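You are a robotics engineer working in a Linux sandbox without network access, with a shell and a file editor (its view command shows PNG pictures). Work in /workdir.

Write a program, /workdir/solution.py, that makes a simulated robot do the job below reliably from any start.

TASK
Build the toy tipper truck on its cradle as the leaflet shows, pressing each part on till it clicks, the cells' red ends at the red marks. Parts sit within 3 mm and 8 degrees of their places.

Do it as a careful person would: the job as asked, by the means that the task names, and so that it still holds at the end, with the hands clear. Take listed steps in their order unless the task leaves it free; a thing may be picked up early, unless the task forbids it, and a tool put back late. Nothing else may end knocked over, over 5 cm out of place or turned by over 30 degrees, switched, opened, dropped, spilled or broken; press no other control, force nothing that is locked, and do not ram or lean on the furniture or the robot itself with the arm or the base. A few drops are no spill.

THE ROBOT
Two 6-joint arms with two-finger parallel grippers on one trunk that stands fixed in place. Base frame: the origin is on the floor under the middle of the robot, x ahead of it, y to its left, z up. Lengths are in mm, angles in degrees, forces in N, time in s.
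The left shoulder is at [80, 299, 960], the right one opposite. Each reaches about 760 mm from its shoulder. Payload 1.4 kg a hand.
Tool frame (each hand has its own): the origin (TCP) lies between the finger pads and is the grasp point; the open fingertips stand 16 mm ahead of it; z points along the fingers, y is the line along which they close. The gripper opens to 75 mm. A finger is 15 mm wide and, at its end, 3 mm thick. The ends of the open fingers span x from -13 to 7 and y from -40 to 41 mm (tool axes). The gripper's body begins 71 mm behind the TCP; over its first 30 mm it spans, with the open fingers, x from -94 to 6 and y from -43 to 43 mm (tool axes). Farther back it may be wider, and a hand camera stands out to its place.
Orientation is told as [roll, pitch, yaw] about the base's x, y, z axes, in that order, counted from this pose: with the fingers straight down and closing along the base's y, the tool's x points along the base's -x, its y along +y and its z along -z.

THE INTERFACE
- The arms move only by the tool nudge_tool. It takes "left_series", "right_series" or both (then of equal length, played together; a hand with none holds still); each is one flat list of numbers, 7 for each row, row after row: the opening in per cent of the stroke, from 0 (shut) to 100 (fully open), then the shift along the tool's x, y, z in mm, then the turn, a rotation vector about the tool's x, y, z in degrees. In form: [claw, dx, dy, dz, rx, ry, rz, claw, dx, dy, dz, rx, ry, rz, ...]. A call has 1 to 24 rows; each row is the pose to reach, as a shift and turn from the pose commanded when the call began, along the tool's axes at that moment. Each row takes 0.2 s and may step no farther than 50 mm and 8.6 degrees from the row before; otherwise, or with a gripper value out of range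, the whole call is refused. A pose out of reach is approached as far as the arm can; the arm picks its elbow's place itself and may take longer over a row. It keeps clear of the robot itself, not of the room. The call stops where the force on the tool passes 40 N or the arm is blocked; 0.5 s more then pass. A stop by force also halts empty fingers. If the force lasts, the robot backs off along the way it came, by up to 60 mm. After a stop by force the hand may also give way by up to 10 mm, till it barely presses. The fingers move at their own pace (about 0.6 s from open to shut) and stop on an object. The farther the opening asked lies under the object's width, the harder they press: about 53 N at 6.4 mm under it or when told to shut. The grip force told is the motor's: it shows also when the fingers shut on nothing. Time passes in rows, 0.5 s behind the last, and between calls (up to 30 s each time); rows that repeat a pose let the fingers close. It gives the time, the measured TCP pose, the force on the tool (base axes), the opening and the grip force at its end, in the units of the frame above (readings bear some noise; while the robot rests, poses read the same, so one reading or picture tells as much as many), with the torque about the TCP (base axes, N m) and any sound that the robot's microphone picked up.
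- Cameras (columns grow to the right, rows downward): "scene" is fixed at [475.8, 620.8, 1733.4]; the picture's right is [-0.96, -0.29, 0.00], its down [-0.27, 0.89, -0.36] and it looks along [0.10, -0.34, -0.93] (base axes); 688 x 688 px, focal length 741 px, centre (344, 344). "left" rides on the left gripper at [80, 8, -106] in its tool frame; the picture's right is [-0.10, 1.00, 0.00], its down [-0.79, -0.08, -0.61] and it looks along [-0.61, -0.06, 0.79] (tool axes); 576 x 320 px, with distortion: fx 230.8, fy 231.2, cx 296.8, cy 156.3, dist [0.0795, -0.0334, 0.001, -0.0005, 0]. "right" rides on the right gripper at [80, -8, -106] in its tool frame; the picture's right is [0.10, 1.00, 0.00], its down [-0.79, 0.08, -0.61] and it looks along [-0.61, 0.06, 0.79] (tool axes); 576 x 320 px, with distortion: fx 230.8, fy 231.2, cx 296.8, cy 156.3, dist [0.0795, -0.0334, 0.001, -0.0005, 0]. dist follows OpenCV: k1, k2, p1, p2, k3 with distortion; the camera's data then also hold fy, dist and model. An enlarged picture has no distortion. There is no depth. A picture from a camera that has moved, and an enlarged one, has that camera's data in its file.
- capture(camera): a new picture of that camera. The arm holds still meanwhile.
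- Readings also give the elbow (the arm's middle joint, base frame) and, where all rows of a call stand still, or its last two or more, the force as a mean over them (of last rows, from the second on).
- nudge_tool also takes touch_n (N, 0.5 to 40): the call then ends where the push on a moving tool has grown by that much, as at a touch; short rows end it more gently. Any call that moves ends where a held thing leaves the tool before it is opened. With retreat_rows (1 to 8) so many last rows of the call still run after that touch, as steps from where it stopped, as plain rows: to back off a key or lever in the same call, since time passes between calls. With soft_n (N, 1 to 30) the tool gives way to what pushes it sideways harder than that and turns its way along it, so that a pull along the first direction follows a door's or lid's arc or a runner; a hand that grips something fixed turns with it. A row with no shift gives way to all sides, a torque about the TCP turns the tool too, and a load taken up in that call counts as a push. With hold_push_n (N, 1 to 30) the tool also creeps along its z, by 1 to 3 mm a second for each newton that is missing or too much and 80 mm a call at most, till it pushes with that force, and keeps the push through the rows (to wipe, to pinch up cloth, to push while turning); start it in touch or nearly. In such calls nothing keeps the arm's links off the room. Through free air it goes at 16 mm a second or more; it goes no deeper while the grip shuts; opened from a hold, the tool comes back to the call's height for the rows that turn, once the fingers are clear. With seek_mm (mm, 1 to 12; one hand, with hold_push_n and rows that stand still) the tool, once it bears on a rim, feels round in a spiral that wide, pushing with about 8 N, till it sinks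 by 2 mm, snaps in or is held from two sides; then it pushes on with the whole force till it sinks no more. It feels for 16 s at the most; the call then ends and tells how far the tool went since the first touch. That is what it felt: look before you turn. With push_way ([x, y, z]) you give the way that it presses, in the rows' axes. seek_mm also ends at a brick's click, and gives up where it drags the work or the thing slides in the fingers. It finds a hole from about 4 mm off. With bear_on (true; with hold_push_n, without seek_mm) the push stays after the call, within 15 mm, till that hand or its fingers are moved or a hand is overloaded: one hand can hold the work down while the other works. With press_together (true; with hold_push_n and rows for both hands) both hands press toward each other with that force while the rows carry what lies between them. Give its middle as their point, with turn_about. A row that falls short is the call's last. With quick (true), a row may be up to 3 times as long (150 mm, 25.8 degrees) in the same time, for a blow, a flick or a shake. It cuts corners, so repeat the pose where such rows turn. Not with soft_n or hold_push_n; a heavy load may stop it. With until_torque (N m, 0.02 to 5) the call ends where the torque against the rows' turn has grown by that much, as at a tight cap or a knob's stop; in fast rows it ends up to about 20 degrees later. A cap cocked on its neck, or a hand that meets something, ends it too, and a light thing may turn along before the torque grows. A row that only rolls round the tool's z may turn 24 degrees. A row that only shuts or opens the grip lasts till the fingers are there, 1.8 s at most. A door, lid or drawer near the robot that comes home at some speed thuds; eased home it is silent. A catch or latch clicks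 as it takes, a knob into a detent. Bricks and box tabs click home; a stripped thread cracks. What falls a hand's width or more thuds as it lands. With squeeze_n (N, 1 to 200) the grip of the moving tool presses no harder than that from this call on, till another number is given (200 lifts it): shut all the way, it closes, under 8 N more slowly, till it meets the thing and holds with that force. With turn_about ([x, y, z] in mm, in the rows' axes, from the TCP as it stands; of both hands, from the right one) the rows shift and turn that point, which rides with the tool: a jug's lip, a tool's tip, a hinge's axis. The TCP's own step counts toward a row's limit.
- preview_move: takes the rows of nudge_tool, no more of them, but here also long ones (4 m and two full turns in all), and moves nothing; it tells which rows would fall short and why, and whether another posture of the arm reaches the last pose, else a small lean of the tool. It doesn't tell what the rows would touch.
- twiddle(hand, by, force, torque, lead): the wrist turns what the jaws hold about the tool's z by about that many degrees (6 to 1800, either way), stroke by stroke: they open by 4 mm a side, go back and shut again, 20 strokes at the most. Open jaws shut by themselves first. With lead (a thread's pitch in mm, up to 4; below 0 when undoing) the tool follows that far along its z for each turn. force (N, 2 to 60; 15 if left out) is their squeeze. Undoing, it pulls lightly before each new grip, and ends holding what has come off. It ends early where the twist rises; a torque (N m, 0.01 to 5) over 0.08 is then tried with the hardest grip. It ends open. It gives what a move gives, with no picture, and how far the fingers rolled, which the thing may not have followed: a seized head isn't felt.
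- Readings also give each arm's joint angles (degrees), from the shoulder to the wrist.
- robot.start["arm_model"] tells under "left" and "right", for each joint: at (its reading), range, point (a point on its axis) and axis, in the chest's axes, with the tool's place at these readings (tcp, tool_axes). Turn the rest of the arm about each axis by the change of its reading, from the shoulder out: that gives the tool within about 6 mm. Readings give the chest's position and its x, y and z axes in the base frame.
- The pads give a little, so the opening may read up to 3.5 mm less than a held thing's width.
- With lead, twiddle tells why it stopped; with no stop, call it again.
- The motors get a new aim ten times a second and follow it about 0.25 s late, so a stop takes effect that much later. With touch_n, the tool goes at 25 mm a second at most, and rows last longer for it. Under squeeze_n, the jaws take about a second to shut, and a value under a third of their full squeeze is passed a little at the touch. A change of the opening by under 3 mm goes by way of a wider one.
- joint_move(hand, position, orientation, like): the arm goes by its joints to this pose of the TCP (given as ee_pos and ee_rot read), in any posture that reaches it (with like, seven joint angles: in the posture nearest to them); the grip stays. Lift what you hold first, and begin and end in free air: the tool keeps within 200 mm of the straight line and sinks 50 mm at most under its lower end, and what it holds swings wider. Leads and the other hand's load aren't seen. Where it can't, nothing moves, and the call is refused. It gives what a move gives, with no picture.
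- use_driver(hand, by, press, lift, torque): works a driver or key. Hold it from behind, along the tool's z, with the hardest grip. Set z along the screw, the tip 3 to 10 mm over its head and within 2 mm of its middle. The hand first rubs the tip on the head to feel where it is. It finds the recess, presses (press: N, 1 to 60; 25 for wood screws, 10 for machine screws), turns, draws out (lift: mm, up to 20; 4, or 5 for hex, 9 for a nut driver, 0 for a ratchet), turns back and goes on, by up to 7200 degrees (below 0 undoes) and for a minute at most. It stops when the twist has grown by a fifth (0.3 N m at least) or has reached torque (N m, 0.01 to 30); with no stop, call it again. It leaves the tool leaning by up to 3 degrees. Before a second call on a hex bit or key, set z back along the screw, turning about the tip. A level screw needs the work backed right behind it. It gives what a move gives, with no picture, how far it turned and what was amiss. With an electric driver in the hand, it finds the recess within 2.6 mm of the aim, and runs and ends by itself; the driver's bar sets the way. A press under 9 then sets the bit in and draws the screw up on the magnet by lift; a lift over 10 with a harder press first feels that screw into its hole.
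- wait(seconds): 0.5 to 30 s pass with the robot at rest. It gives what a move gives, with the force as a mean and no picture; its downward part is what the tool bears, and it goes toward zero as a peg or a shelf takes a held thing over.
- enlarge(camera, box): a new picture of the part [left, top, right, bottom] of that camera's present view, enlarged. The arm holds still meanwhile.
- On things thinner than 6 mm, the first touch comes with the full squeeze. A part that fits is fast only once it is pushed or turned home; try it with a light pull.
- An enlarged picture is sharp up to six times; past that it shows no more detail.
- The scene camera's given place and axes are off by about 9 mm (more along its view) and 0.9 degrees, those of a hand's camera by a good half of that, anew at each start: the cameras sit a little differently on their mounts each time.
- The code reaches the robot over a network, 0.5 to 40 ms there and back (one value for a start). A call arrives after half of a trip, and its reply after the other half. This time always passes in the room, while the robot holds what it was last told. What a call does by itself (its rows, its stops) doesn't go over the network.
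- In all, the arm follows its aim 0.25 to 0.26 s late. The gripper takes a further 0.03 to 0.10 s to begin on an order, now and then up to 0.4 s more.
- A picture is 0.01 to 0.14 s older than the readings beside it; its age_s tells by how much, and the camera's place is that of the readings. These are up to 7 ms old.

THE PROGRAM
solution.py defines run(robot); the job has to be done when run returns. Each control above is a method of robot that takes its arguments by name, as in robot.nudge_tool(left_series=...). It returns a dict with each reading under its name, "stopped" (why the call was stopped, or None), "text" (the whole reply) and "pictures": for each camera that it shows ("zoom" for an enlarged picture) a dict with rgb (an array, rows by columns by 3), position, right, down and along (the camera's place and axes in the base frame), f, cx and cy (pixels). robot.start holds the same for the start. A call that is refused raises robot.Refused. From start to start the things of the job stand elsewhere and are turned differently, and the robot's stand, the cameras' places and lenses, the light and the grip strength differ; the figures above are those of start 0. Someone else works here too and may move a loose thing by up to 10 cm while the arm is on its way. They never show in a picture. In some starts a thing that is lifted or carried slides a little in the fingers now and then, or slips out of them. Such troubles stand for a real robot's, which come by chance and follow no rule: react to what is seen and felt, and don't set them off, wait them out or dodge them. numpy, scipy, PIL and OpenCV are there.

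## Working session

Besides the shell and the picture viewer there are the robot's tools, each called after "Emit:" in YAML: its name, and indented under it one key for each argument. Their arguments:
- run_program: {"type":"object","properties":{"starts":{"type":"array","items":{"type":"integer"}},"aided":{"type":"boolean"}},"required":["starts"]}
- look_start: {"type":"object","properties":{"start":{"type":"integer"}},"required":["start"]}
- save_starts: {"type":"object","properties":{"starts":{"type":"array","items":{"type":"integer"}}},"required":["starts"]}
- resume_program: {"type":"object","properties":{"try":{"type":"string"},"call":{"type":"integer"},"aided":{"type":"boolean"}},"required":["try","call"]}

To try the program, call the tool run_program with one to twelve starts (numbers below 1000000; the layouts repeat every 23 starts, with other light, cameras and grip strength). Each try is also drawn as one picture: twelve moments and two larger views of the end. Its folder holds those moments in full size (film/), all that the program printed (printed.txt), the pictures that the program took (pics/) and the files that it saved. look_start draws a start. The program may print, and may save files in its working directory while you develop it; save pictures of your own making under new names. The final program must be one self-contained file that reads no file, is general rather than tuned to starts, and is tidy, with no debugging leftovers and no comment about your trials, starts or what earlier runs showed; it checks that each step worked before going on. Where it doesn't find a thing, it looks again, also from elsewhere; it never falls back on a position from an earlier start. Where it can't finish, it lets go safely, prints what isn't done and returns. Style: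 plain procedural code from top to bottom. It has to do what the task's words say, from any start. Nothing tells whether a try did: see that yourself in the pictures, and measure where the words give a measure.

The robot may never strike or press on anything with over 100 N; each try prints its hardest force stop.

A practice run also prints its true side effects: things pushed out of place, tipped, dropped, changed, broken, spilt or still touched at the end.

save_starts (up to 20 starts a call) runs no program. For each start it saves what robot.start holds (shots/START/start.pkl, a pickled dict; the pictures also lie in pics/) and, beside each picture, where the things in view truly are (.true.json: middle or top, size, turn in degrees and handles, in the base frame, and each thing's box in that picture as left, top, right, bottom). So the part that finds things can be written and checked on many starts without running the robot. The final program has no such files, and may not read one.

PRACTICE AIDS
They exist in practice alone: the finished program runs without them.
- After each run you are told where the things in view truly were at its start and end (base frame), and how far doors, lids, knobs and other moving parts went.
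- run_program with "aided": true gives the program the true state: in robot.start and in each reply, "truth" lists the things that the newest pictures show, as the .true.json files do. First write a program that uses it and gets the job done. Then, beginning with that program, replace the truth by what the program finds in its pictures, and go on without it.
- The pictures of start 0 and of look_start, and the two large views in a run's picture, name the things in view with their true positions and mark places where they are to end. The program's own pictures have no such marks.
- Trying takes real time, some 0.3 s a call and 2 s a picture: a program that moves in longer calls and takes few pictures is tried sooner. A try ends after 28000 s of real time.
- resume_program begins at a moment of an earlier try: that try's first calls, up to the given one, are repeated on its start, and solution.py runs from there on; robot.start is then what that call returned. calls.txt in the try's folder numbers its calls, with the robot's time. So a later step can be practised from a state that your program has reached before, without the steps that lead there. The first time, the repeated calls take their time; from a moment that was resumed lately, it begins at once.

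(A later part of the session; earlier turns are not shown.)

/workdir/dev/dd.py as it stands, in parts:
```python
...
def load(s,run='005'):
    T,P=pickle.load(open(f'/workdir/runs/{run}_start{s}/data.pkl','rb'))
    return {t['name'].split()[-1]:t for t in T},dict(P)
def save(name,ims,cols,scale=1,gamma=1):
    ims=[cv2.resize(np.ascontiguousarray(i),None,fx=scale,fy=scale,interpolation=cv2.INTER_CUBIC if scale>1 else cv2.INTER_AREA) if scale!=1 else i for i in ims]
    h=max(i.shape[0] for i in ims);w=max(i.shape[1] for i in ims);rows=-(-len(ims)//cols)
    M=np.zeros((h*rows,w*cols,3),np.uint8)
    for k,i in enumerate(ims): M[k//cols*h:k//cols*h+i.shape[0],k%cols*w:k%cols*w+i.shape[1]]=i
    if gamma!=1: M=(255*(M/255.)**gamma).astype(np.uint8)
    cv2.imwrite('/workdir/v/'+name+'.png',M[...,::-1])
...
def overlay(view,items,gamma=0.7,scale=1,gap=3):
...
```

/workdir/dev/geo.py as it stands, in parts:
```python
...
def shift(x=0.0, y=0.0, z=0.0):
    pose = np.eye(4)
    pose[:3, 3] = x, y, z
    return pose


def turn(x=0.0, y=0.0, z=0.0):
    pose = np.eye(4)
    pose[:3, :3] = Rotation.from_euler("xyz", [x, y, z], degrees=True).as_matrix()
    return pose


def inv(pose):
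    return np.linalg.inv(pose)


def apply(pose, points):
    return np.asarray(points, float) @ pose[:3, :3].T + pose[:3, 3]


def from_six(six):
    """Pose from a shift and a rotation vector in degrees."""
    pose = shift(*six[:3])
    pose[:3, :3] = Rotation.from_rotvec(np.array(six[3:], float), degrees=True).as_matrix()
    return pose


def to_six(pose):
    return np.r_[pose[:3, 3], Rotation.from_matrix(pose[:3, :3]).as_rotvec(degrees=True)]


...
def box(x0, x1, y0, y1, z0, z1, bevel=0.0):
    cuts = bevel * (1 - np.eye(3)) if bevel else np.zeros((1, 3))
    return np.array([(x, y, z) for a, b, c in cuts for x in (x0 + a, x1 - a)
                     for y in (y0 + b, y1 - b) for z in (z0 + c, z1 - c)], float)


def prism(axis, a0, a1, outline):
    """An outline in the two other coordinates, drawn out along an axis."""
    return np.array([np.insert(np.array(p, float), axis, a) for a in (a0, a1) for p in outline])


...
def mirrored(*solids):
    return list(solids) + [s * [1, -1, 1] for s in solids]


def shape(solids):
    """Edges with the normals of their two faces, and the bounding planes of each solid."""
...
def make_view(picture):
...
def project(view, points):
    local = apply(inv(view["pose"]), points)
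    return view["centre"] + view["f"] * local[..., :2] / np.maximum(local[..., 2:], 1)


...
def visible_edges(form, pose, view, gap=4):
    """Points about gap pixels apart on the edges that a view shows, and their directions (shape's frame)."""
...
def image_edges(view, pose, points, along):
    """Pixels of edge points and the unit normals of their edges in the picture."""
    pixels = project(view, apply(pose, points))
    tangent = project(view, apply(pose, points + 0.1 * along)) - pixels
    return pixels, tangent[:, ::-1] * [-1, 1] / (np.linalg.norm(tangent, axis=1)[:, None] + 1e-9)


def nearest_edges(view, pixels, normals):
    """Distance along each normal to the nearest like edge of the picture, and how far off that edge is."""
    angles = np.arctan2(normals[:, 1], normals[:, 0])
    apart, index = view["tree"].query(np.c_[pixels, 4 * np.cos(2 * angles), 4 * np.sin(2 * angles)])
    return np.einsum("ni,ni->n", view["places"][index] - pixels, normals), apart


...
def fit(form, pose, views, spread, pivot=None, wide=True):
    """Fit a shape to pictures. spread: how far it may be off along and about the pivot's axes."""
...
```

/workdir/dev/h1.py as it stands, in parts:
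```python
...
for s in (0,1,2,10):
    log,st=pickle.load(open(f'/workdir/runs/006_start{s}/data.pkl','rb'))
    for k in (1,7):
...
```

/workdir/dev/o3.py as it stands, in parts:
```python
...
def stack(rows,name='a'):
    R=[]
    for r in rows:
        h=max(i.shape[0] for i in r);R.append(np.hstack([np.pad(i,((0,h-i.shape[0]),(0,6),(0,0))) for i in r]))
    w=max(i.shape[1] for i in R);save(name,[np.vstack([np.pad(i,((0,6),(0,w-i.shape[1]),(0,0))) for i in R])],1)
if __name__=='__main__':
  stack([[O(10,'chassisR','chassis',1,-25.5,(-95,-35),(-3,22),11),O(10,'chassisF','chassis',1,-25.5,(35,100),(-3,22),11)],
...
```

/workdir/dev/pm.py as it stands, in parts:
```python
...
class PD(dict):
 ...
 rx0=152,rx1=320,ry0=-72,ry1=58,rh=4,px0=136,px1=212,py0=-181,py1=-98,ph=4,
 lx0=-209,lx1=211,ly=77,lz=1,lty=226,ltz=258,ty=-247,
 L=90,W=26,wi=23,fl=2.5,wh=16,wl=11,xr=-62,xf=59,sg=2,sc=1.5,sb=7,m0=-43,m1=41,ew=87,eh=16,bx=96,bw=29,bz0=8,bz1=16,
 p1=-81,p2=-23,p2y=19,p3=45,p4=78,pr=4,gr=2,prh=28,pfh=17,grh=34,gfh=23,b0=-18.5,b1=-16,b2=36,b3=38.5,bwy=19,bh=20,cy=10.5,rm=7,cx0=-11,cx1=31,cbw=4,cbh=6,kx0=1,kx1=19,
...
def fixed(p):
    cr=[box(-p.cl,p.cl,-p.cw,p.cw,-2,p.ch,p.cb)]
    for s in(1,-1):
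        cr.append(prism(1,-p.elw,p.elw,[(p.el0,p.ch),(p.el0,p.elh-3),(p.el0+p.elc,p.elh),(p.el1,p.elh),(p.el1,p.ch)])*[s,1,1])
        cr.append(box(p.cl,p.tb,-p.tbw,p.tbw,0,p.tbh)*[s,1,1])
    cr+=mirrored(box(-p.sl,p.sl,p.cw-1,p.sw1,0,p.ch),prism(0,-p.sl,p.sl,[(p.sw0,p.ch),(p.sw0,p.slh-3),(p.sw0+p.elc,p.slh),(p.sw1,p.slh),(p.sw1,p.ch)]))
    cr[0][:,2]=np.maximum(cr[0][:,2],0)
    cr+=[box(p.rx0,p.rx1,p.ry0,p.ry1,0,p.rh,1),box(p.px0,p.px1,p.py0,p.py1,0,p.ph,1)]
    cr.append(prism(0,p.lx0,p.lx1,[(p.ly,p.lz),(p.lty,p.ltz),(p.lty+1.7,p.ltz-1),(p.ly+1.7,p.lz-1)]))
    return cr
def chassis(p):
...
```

View /workdir/v/a.png

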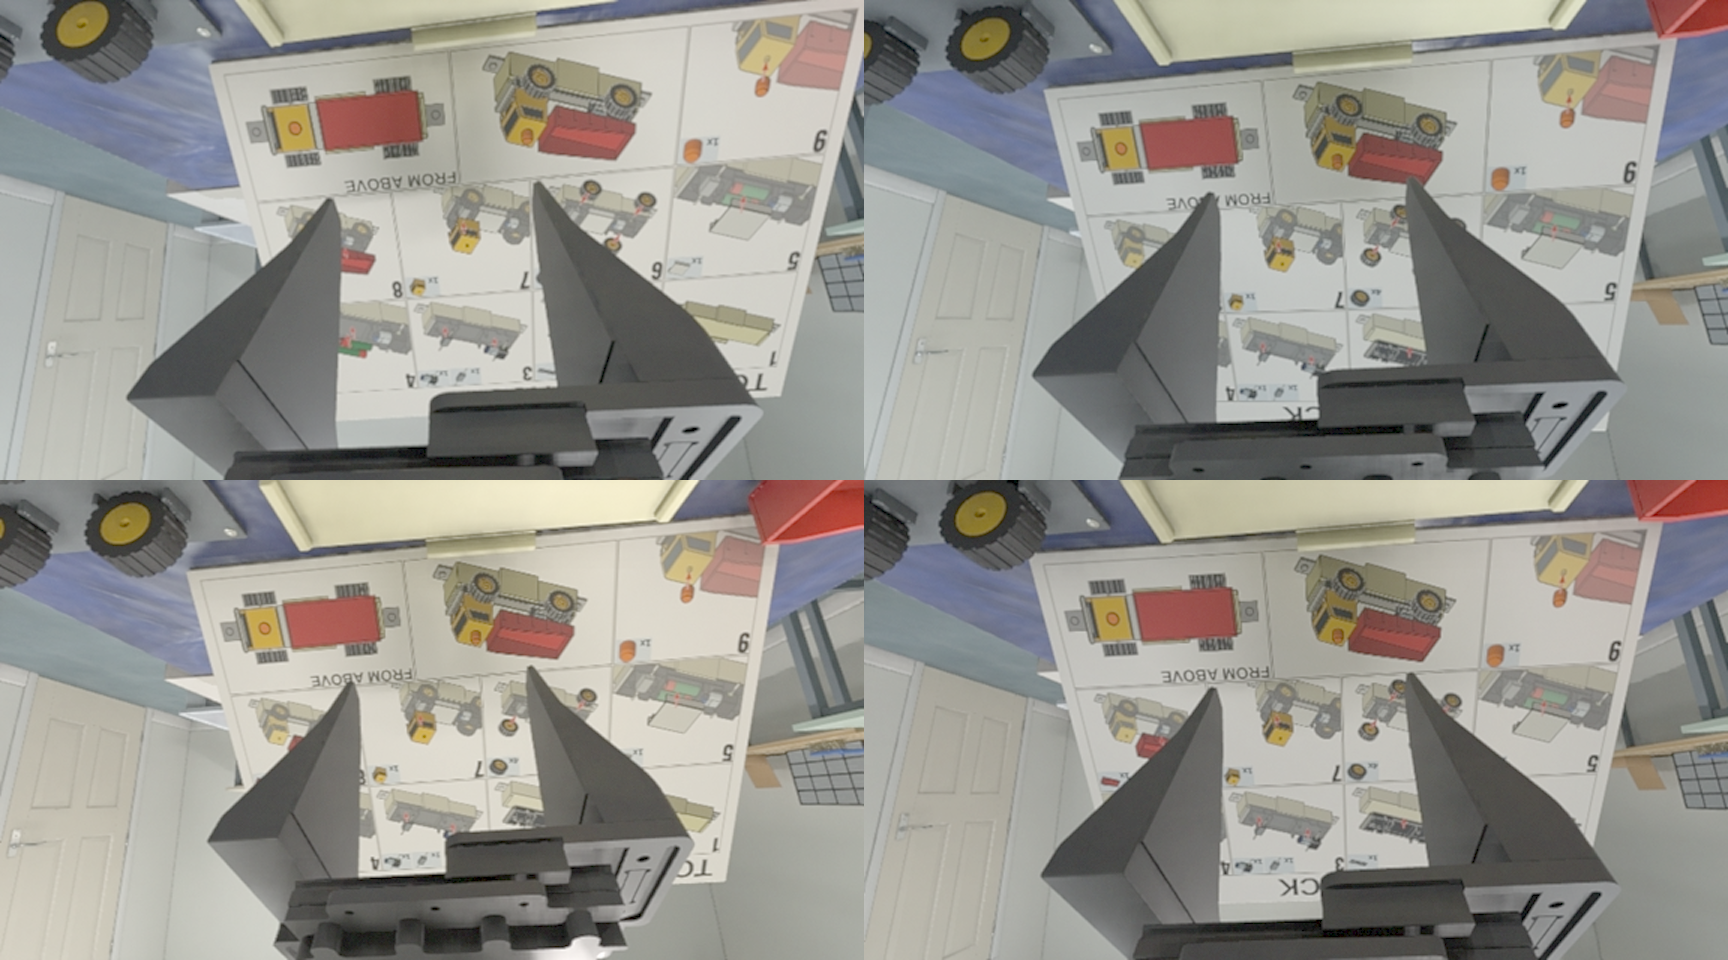

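View /workdir/v/b.png

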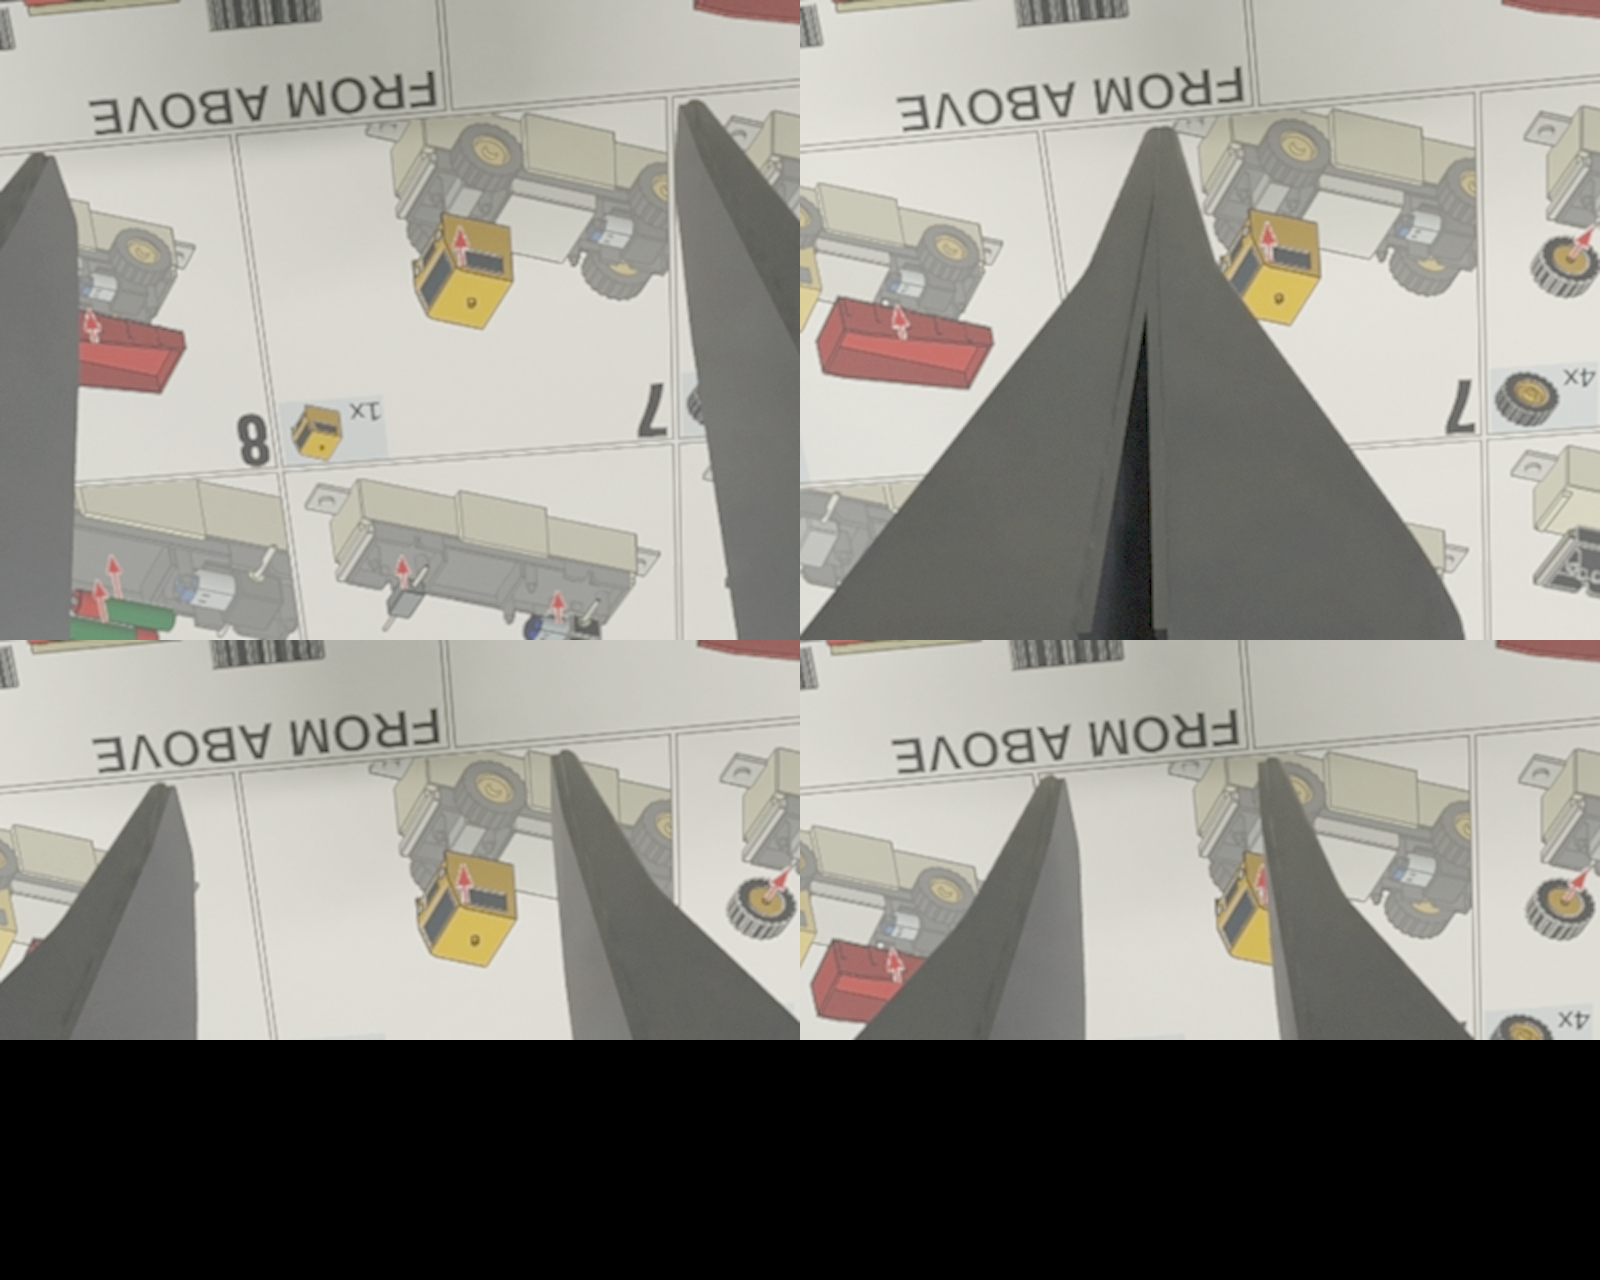

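```bash
cd /workdir/dev && cat > h2.py <<'E'
from dd import *
from pm import *
np.set_printoptions(suppress=True,precision=1)
log,st=pickle.load(open(f'/workdir/runs/006_start0/data.pkl','rb'))
def tri(obs):
    A=np.zeros((3,3));b=np.zeros(3)
    for k,sg,u,v_ in obs:
        r=log[k][2];p=log[k][1]['pictures']['zoom']
        T=shift(*r['left_ee_pos'])@turn(*r['left_ee_rot'])@turn(y=180);v=make_view(p);X=inv(T)@v['pose']
        d=X[:3,:3]@[(u-p['cx'])/p['f'],(v_-p['cy'])/p['f'],1];d/=np.linalg.norm(d);o=X[:3,3]*[1,sg,1]-[0,r['left_width']/2,0];d=d*[1,sg,1]
        M=np.eye(3)-np.outer(d,d);A+=M;b+=M@o
    return np.linalg.solve(A,b)
z=lambda k,sg,u,v:(k,sg,u/2+100,v/2)
print('tipL',tri([z(1,-1,42,153),z(3,-1,162,145),z(5,-1,252,136),z(7,-1,352,128)]))
print('tipR',tri([z(1,1,695,100),z(3,1,566,110),z(5,1,472,118),z(7,1,366,127)]))
print('kinkL',tri([z(3,-1,60,300),z(5,-1,170,280),z(7,-1,287,272)]))
print('kinkR',tri([z(3,1,650,240),z(5,1,543,260),z(7,1,416,265)]))
print('farkink',tri([z(1,-1,76,222),z(3,-1,192,215),z(5,-1,279,208)]))
print('cornerL',tri([(0,-1,85,265),(2,-1,129,263),(4,-1,163,262)]))
print('cornerR',tri([(0,1,508,272),(2,1,449,276),(4,1,408,278)]))
print('inL',tri([(0,-1,159,240),(2,-1,203,238),(4,-1,236,238)]))
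print('inLfar',tri([(0,-1,207,298),(2,-1,230,295),(4,-1,247,262)][:2]))
print('inR',tri([(0,1,409,227),(2,1,359,231),(4,1,325,232)]))
print('blk',tri([(0,1,288,263),(2,1,238,266),(4,1,198,268)]))
E
python3 h2.py
```

```text
tipL [13.7  5.   7.7]
tipR [14.9 -2.7  5.5]
kinkL [ 14.8   9.9 -21.1]
kinkR [ 15.3   2.8 -21.6]
farkink [3.7 3.6 7.3]
cornerL [ 13.6  28.6 -67.9]
cornerR [ 11.5  20.1 -75.1]
inL [ 15.5   6.3 -61.8]
inLfar [-74.8  26.8 -42.2]
inR [ 14.1  -1.2 -61.2]
blk [ 15.4 -38.3 -71.5]
```

```bash
cd /workdir/dev && cat > h3.py <<'E'
from dd import *
from pm import *
import sys,os
np.set_printoptions(suppress=True,precision=2,linewidth=200)
Q0=PD(n0=3.5,f0=-7,i0=0,o0=2.2,zt=16, z1=-12,n1=4,f1=-30,i1=0.3,o1=6.3, z2=-52,n2=4,f2=-62,i2=2.5,o2=21.5, z3=-61,o3=24.5,zb=-61,bi=-38,bo=24)
def finger(p):
    ring=lambda z,n,f,i,o:[(n,i,z),(n,o,z),(f,i,z),(f,min(o,i+3),z)]
    r0=ring(p.zt,p.n0,p.f0,p.i0,p.o0);r1=ring(p.z1,p.n1,p.f1,p.i1,p.o1);r2=ring(p.z2,p.n2,p.f2,p.i2,p.o2)
    return [np.array(r0+r1,float),np.array(r1+r2,float)]
def fingers(p,w):
    return mirrored(*[s+[0,w/2,0] for s in finger(p)])
def own(px,nr,m):
    an=np.arctan2(nr[:,1],nr[:,0]);o=np.c_[4*np.cos(2*an),4*np.sin(2*an)];hit=px+nr*m[:,None]
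    d,i=cKDTree(np.c_[px,2*o]).query(np.c_[hit,2*o],k=4,distance_upper_bound=12);i=np.minimum(i,len(px)-1)
    dv=hit[:,None]-px[i];dn=abs((dv*nr[i]).sum(2));dt=np.sqrt(np.maximum((dv**2).sum(2)-dn**2,0));dn[(dt>2.6)|~np.isfinite(d)|(abs((nr[i]*nr[:,None]).sum(2))<.95)]=99
    return abs(m)<=dn.min(1)+.3
def tool(r): return shift(*r['left_ee_pos'])@turn(*r['left_ee_rot'])@turn(y=180)
if __name__=='__main__':
    P=PD(Q0);V={};cam={};giv={}
    for s in (0,1,2,10):
        log,st=pickle.load(open(f'/workdir/runs/006_start{s}/data.pkl','rb'));V[s]=[]
        for k in range(8):
            v=make_view(log[k][1]['pictures']['zoom']);X=inv(tool(log[k][2]))@v['pose'];V[s].append((v,log[k][2]['left_width']))
            if k==0: giv[s]=X
        v,w=V[s][0];v['pose']=giv[s];f=shape(fingers(P,w))
        pose,sh=fit(f,np.eye(4),[v],(7,5,7,.4,.4,.4));cam[s]=inv(pose)@giv[s];print(s,to_six(pose),sh)
    names=list(P);NP=len(names)
    for width in [4]*5+[3]*5+[2]*6+[1]*8:
        N=NP+6*len(V);H=np.zeros((N,N));g=np.zeros(N);tot=[]
        for si,s in enumerate(V):
            ci=NP+6*si
            e=to_six(giv[s]@inv(cam[s]));pr=np.array([.001,.001,.001,30,30,30]);H[range(ci,ci+6),range(ci,ci+6)]+=pr;g[ci:ci+6]+=pr*e
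            for v,w in V[s]:
                v['pose']=cam[s];F=shape(fingers(P,w));p,a,(e,sh)=visible_edges(F,np.eye(4),v,4)
                ok=abs(a[:,2])>.4;p,a,e,sh=p[ok],a[ok],e[ok],sh[ok]
                px,nr=image_edges(v,np.eye(4),p,a);m,ap=nearest_edges(v,px,nr);wt=(ap<2+2*width)/(1+(m/width)**2)**2*own(px,nr,m);tot.append(wt.mean())
                G=np.stack([((project(v,p+.01*x)-px)*nr).sum(1)/.01 for x in np.eye(3)],1)
                cols=list(range(ci,ci+6));J=[-G,-np.cross(p,G)*np.pi/180];en=F['ends'][e]
                for j,nm in enumerate(names):
                    Q=PD(P);Q[nm]+=1e-3;x=(np.vstack(fingers(Q,w))-F['corners'])/1e-3
                    cols.append(j);J.append(((x[en[:,0]]*(1-sh[:,None])+x[en[:,1]]*sh[:,None])*G).sum(1)[:,None])
                J=np.hstack(J);H[np.ix_(cols,cols)]+=(J.T*wt)@J;g[cols]+=J.T@(wt*m)
        H+=np.eye(N)*.5
        for nm in('zt','n0','z2'):j=names.index(nm);H[j,j]+=1e9
        d=np.linalg.solve(H,g)
        for j,nm in enumerate(names):P[nm]+=d[j]
        for si,s in enumerate(V): cam[s]=from_six(d[NP+6*si:NP+6*si+6])@cam[s]
    print(np.mean(tot),' '.join(f'{k}={v:.2f}' for k,v in P.items()))
    for s in V: print(s,cam[s][:3,3],cam[s][:3,3]-giv[s][:3,3],to_six(giv[s]@inv(cam[s]))[3:])
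    pickle.dump((dict(P),cam,giv),open('f.pkl','wb'))
    ims=[]
    for s,k in((0,1),(0,3),(2,5),(2,7),(1,0),(2,2)):
        v,w=V[s][k];ims.append(overlay(v,[(shape(fingers(P,w)),np.eye(4))],gamma=.5,scale=1.4))
    save('a',ims,2)
E
python3 h3.py
```

```text
0 [ 9.61 -4.1  -4.36 -0.26 -0.56 -0.02] 0.31333588736468393
1 [ 8.3   0.41  1.83 -0.43 -0.31  0.14] 0.30912670572513556
2 [-4.25 -3.19 15.66  0.13 -0.18 -0.05] 0.32596781360459914
10 [ 2.51  0.31 -1.08 -0.   -0.56  0.18] 0.3162088460977036
0.5779545283508907 n0=3.50 f0=-4.54 i0=-0.41 o0=2.40 zt=16.00 z1=-13.65 n1=3.74 f1=-32.64 i1=0.87 o1=7.51 z2=-52.00 n2=3.85 f2=-65.55 i2=3.19 o2=23.43 z3=-61.00 o3=24.50 zb=-61.00 bi=-38.00 bo=24.00
0 [  70.21   12.43 -101.64] [-9.32  4.55  4.66] [-0.26 -0.08  0.12]
1 [  72.35    7.5  -107.53] [-7.88 -0.06 -1.39] [-0.48  0.01  0.39]
2 [  83.48   10.73 -118.56] [  5.68   3.02 -15.11] [0.13 0.4  0.02]
10 [  77.51    6.82 -105.91] [-2.29 -1.05  0.53] [-0.08 -0.27  0.55]
```

View /workdir/v/a.png

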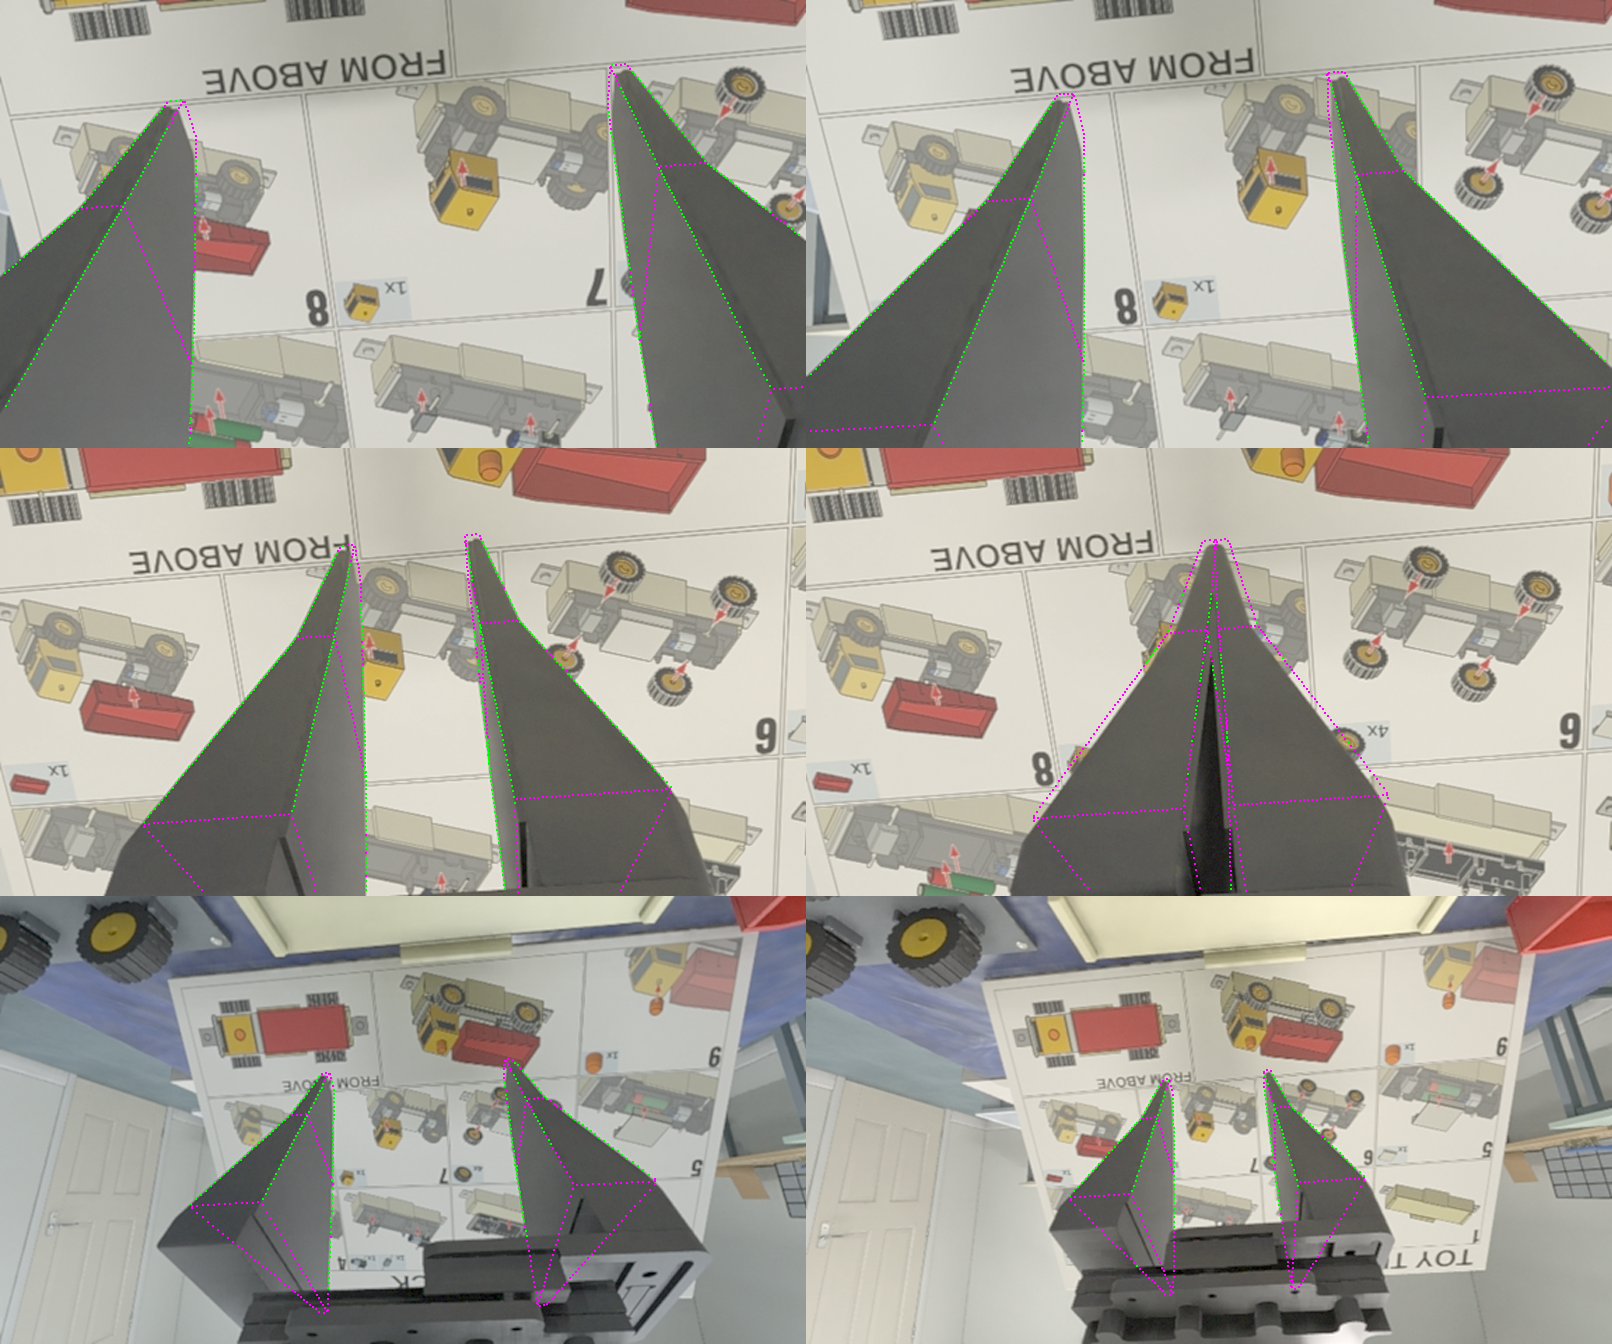

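```bash
cd /workdir/dev && python3 - <<'E'
s=open('h3.py').read()
s=s.replace("Q0=PD(n0=3.5,f0=-7,i0=0,o0=2.2,zt=16, z1=-12,n1=4,f1=-30,i1=0.3,o1=6.3, z2=-52,n2=4,f2=-62,i2=2.5,o2=21.5, z3=-61,o3=24.5,zb=-61,bi=-38,bo=24)",
 "Q0=PD(n0=3.5,f0=-6,i0=-1.5,o0=1.5,zt=16, z1=-12,n1=3.7,f1=-32,i1=-0.3,o1=6.3, z2=-50,n2=3.85,f2=-65,i2=2,o2=22,zf=16)")
s=s.replace("r0=ring(p.zt,p.n0,p.f0,p.i0,p.o0);","r0=[(p.n0,p.i0,p.zt),(p.n0,p.o0,p.zt),(p.f0,p.i0,p.zf),(p.f0,p.i0+2.5,p.zf)];")
s=s.replace("for k in range(8):","for k in range(6):").replace("ok=abs(a[:,2])>.4;","ok=(abs(a[:,2])>.4)|(p[:,2]>12);").replace("(2,7)","(10,3)").replace("'zt','n0','z2'","'zt','n0'")
s=s.replace("visible_edges(F,np.eye(4),v,4)","visible_edges(F,np.eye(4),v,2)")
s=s.replace("v,w=V[s][k];ims.append(overlay(v,[(shape(fingers(P,w)),np.eye(4))],gamma=.5,scale=1.4))","v,w=V[s][k];ims.append(overlay(v,[(shape(fingers(P,w)),np.eye(4))],gamma=.5,scale=2)[:400,200:950])")
s=s.replace("((0,1),(0,3),(2,5),(10,3),(1,0),(2,2))","((0,1),(0,3),(2,5),(10,3))")
open('h3.py','w').write(s)
E
python3 h3.py
```

```text
0 [ 11.32  -3.81 -10.    -0.31  -0.21   0.08] 0.35112462087757185
1 [ 9.97  0.61 -3.83 -0.49 -0.05  0.29] 0.35576335709143125
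2 [-2.08 -3.    8.57  0.11  0.06 -0.17] 0.35508839094104955
10 [ 4.28  0.61 -6.3  -0.14 -0.27  0.38] 0.3635737944245596
0.7551878696143501 n0=3.50 f0=-9.50 i0=-0.11 o0=2.90 zt=16.00 z1=-11.28 n1=3.93 f1=-32.12 i1=0.81 o1=7.45 z2=-49.16 n2=3.99 f2=-65.35 i2=3.15 o2=23.24 zf=14.43
0 [ 70.34  12.46 -99.18] [-9.19  4.58  7.12] [-0.27 -0.06  0.1 ]
1 [  72.47    7.48 -105.03] [-7.76 -0.08  1.11] [-0.48  0.03  0.39]
2 [  83.67   10.68 -116.04] [  5.87   2.96 -12.58] [0.13 0.46 0.04]
10 [  77.63    6.77 -103.43] [-2.17 -1.1   3.01] [-0.09 -0.25  0.58]
```

View /workdir/v/a.png

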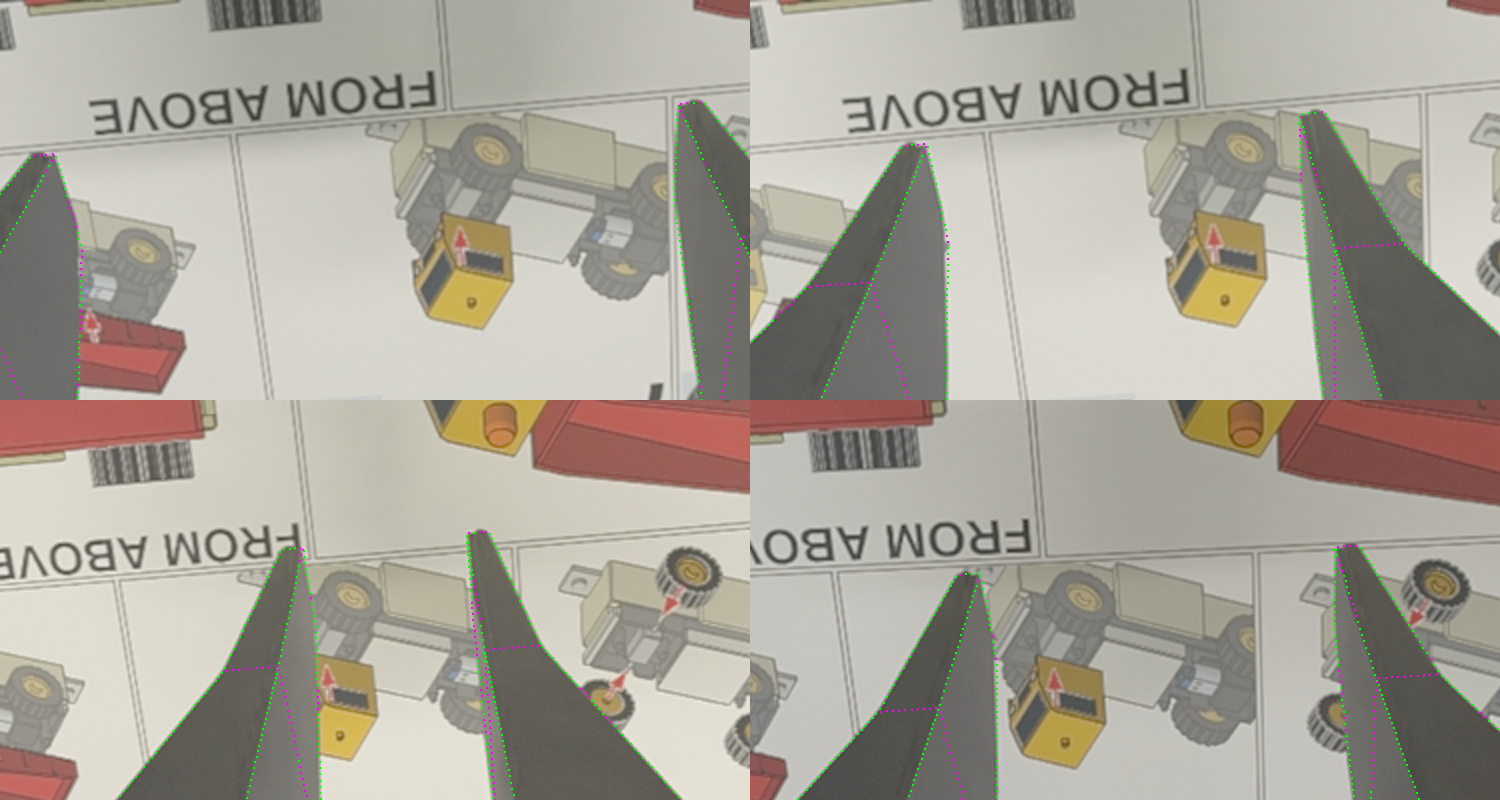

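```bash
cd /workdir/dev && python3 - <<'E'
s=open('pm.py').read()
s=s.replace("    cr.append(prism(0,p.lx0,p.lx1,[(p.ly,p.lz),(p.lty,p.ltz),(p.lty+1.7,p.ltz-1),(p.ly+1.7,p.lz-1)]))\n","")
s=s.replace(" lx0=-209,lx1=211,ly=77,lz=1,lty=226,ltz=258,ty=-247,\n","")
s+='''
def finger_solids(w):
    tip=[(6.5,-0.1,16),(6.5,2.9,16),(-6.5,-0.1,14.5),(-6.5,2.4,14.5)]
    knee=[(6.9,0.8,-11.3),(6.9,7.45,-11.3),(-29.1,0.8,-11.3),(-29.1,3.8,-11.3)]
    root=[(7,3.15,-49.2),(7,23.25,-49.2),(-62.3,3.15,-49.2),(-62.3,6.2,-49.2)]
    return mirrored(np.array(tip+knee)+[0,w/2,0],np.array(knee+root)+[0,w/2,0])
def hand_solids(w):
    return [s for s in finger_solids(w)]+mirrored(box(-65,7.5,w/2+2,w/2+27,-70,-49))+[box(-94,8,-65,65,-120,-60)]
def own(px,nr,m):
    an=np.arctan2(nr[:,1],nr[:,0]);o=np.c_[4*np.cos(2*an),4*np.sin(2*an)];hit=px+nr*m[:,None]
    d,i=cKDTree(np.c_[px,2*o]).query(np.c_[hit,2*o],k=4,distance_upper_bound=12);i=np.minimum(i,len(px)-1)
    dv=hit[:,None]-px[i];dn=abs((dv*nr[i]).sum(2));dt=np.sqrt(np.maximum((dv**2).sum(2)-dn**2,0));dn[(dt>2.6)|~np.isfinite(d)|(abs((nr[i]*nr[:,None]).sum(2))<.95)]=99
    return abs(m)<=dn.min(1)+.3
def tool(r): return shift(*r['left_ee_pos'])@turn(*r['left_ee_rot'])@turn(y=180)
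WB=shift(601,175.3,748)@turn(z=-135)
'''
open('pm.py','w').write(s)
E
cat > h4.py <<'E'
from dd import *
from pm import *
import sys,time
np.set_printoptions(suppress=True,precision=1,linewidth=200)
P,out=pickle.load(open('j.pkl','rb'));P=PD(P);_,cam,giv=pickle.load(open('f.pkl','rb'))
res={}
for s in eval(sys.argv[1]):
    log,st=pickle.load(open(f'/workdir/runs/006_start{s}/data.pkl','rb'));X=shift(3)@cam[s]
    sol=fixed(P)+[apply(q[1],x) for q in out[s][1] for x in M[q[0]](P)];F=shape(sol);ims=[];res[s]=[];corr=np.eye(4)
    for k in range(8,len(log)):
        v=make_view(log[k][1]['pictures']['zoom']);T0=v['pose']@inv(giv[s]);T=inv(WB)@T0;v['pose']=T@X;v['blockers']=[(shape(hand_solids(75)),T)]
        t=time.time();pose,sh=fit(F,np.eye(4),[v],(6,6,6,2.5,2.5,2.5),pivot=T)
        Tt=inv(pose)@T;v['pose']=Tt@X;v['blockers']=[(shape(hand_solids(75)),Tt)]
        pose,sh=fit(F,np.eye(4),[v],(3,3,3,1,1,1),pivot=Tt);Tt=inv(pose)@Tt;v['pose']=Tt@X;v['blockers']=[(shape(hand_solids(75)),Tt)]
        print(s,k,log[k][0],(Tt-T)[:3,3],to_six(inv(T)@Tt)[3:],round(sh,2),round(time.time()-t,1),flush=True)
        res[s].append((k,T,Tt,sh));ims.append(overlay(v,[(F,np.eye(4))]))
    if s==0: save('a',ims[:12],3,scale=1);save('b',ims[12:27],3,scale=1)
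    pickle.dump(res[s],open(f'h{s}.pkl','wb'))
E
export OMP_NUM_THREADS=1 OPENBLAS_NUM_THREADS=1; (python3 h4.py "(2,10)" > h4b.txt &) ; python3 h4.py "(0,1)" > h4a.txt; sleep 5; head -38 h4a.txt;  head -26 h4b.txt
```

```text
0 8 p [-0.8 -2.5  2. ] [-0.2 -1.1  0.9] 0.43 1.0
0 9 p [ 1.1 -3.9  2.2] [-1.1 -1.1  0.8] 0.44 0.8
0 10 p [ 0.8 -0.4 -0.2] [ 0.2 -1.4  1.2] 0.46 0.9
0 11 p [0.4 0.3 2.4] [-0.3 -0.7  1. ] 0.37 1.1
0 12 p [0.8 0.2 0.1] [-0.1 -1.   0.8] 0.32 1.5
0 13 p [-0.5 -1.1  1.3] [ 0.4 -0.8  0.8] 0.36 1.1
0 14 p [ 0.8 -1.9  1.1] [ 0.3 -1.   0.8] 0.35 1.1
0 15 p [ 3.2 -2.3  2.6] [ 0.7 -1.4  0.8] 0.42 1.0
0 16 p [ 0.8 -0.1  0.2] [0.1 0.1 0.7] 0.35 1.1
0 17 p [3.  1.8 0.6] [0.4 0.1 1. ] 0.36 1.0
0 18 p [ 0.6 -0.3 -0.9] [0.  0.2 0.8] 0.34 1.2
0 19 p [ 1.1 -0.8  0.9] [ 0.8 -1.1  0.5] 0.31 1.0
0 20 p [ 1.5 -1.2  2.4] [0.6 0.2 0.5] 0.28 1.3
0 21 p [ 2.5 -0.8  3.3] [1.1 0.2 0.7] 0.32 1.2
0 22 p [ 0.7 -0.1  3.6] [ 1.  -0.2  0.8] 0.32 1.2
0 23 p [ 1.6 -0.5  2.6] [1.3 0.7 0.9] 0.36 1.1
0 24 p [2.3 0.1 3.4] [1.  0.7 0.5] 0.29 1.2
0 25 p [ 0.5 -2.1  1.7] [ 1.1 -0.2  0.4] 0.3 1.1
0 26 p [ 1.3 -2.8  0.9] [0.6 0.4 0.3] 0.3 0.9
0 27 p [ 1.2 -0.4  2.2] [-0.2 -0.4  1.2] 0.33 1.0
0 28 p [-1.6 -0.7  1.1] [ 0.5 -0.3  1.2] 0.4 0.9
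0 29 p [ 3.  -0.9 -3.7] [ 1.1 -0.6  0.2] 0.3 1.2
0 30 p [ 0.8 -0.7 -1.8] [-1.  -0.8  0.5] 0.49 1.0
0 31 p [ 3.1 -1.   3.6] [ 0.6 -0.6  1.1] 0.32 1.2
0 32 p [ 4.1 -2.   3.9] [ 1.1 -0.9  1.1] 0.4 0.8
0 33 p [ 3.5 -3.4  5.1] [ 0.9 -0.7  0.7] 0.45 0.6
0 34 b01 [ 2.9 -1.8  2.4] [ 1.  -0.8  1. ] 0.29 1.2
0 35 b0-1 [ 1.2 -2.5  2.4] [ 0.8 -0.9  0.7] 0.3 1.0
0 36 b11 [ 0.8 -2.3  1.5] [ 0.7 -0.2  0.8] 0.3 1.3
0 37 b1-1 [ 1.1 -2.4  2. ] [ 0.8 -0.9  0.7] 0.3 1.0
0 38 b21 [ 1.2 -3.1  2.2] [ 0.9 -0.7  0.7] 0.29 1.3
0 39 b2-1 [ 1.7 -1.5  2.3] [ 1.  -0.9  0.8] 0.3 1.2
0 40 b31 [ 2.  -1.9  2.1] [ 0.9 -0.8  0.8] 0.3 1.2
0 41 b3-1 [ 1.5 -1.4  2.2] [ 0.5 -0.2  0.9] 0.31 1.1
0 42 b41 [ 1.8 -2.3  1.9] [ 0.9 -0.9  0.8] 0.3 1.1
0 43 b4-1 [ 1.6 -1.5  2.2] [ 0.6 -0.1  1. ] 0.3 1.0
0 44 b51 [ 1.1 -2.8  2.1] [ 0.9 -0.8  0.8] 0.29 1.1
0 45 b5-1 [ 2.  -2.4  2.4] [ 0.9 -0.8  0.9] 0.3 1.2
2 8 p [ 2.  -2.2 -1.3] [-1.8  0.4 -1.2] 0.43 1.0
2 9 p [ 3.3 -1.2 -2.1] [-1.9  0.6 -1.3] 0.47 0.9
2 10 p [ 2.8  0.  -0.9] [-1.2  1.1 -0.9] 0.4 1.0
2 11 p [ 3.1 -0.4  1.2] [-1.5  1.2 -1. ] 0.34 1.1
2 12 p [3.1 0.3 1.1] [-1.4  0.8 -0.9] 0.33 1.4
2 13 p [ 2.1 -0.8  0.2] [-1.7  0.1 -1.1] 0.37 1.3
2 14 p [ 2.4 -0.7 -0. ] [-1.7 -0.4 -1. ] 0.38 1.1
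2 15 p [ 4.1 -0.5 -0.4] [-1.6 -0.9 -1.3] 0.39 1.1
2 16 p [1.9 2.1 0.7] [-1.2 -1.4 -0.8] 0.33 1.1
2 17 p [4.2 3.6 0.7] [-1.2 -1.3 -0.6] 0.36 0.8
2 18 p [ 1.7  1.3 -1.5] [-1.4 -1.5 -0.8] 0.33 1.0
2 19 p [ 2.2  0.8 -0.5] [-1.  -1.8 -0.9] 0.33 1.0
2 20 p [2.3 1.  1.1] [-1.2 -1.1 -1. ] 0.31 1.2
2 21 p [2.7 0.9 2.2] [-1.  -0.9 -0.9] 0.3 1.2
2 22 p [2.1 2.1 2.1] [-1.7 -1.3 -0.8] 0.31 1.2
2 23 p [2.3 1.2 0.2] [-0.2 -1.7 -0.8] 0.35 1.0
2 24 p [0.3 1.7 1.4] [ 0.2 -2.  -1.1] 0.33 1.3
2 25 p [-0.4  0.5  1.3] [-0.9 -1.7 -1.1] 0.33 1.1
2 26 p [0.1 1.2 3. ] [-0.2 -1.8 -1.1] 0.31 1.1
2 27 p [ 2.  -1.   2.4] [-2.1  0.8 -0.7] 0.33 1.2
2 28 p [-0.8 -1.8  1.8] [-0.8  0.4 -0.7] 0.37 0.8
2 29 p [-1.6  0.4 -1.4] [ 0.5 -2.1 -1.2] 0.28 1.2
2 30 p [-1.2  0.   2.2] [-0.5  1.7 -0.9] 0.51 0.9
2 31 p [4.4 0.5 1.4] [-1.5  0.  -0.8] 0.3 1.3
2 32 p [ 6.7  1.7 -0.5] [-1.3 -0.8 -1.2] 0.38 0.9
2 33 p [ 6.3  1.5 -0.4] [-1.6 -0.3 -1. ] 0.48 0.8
```

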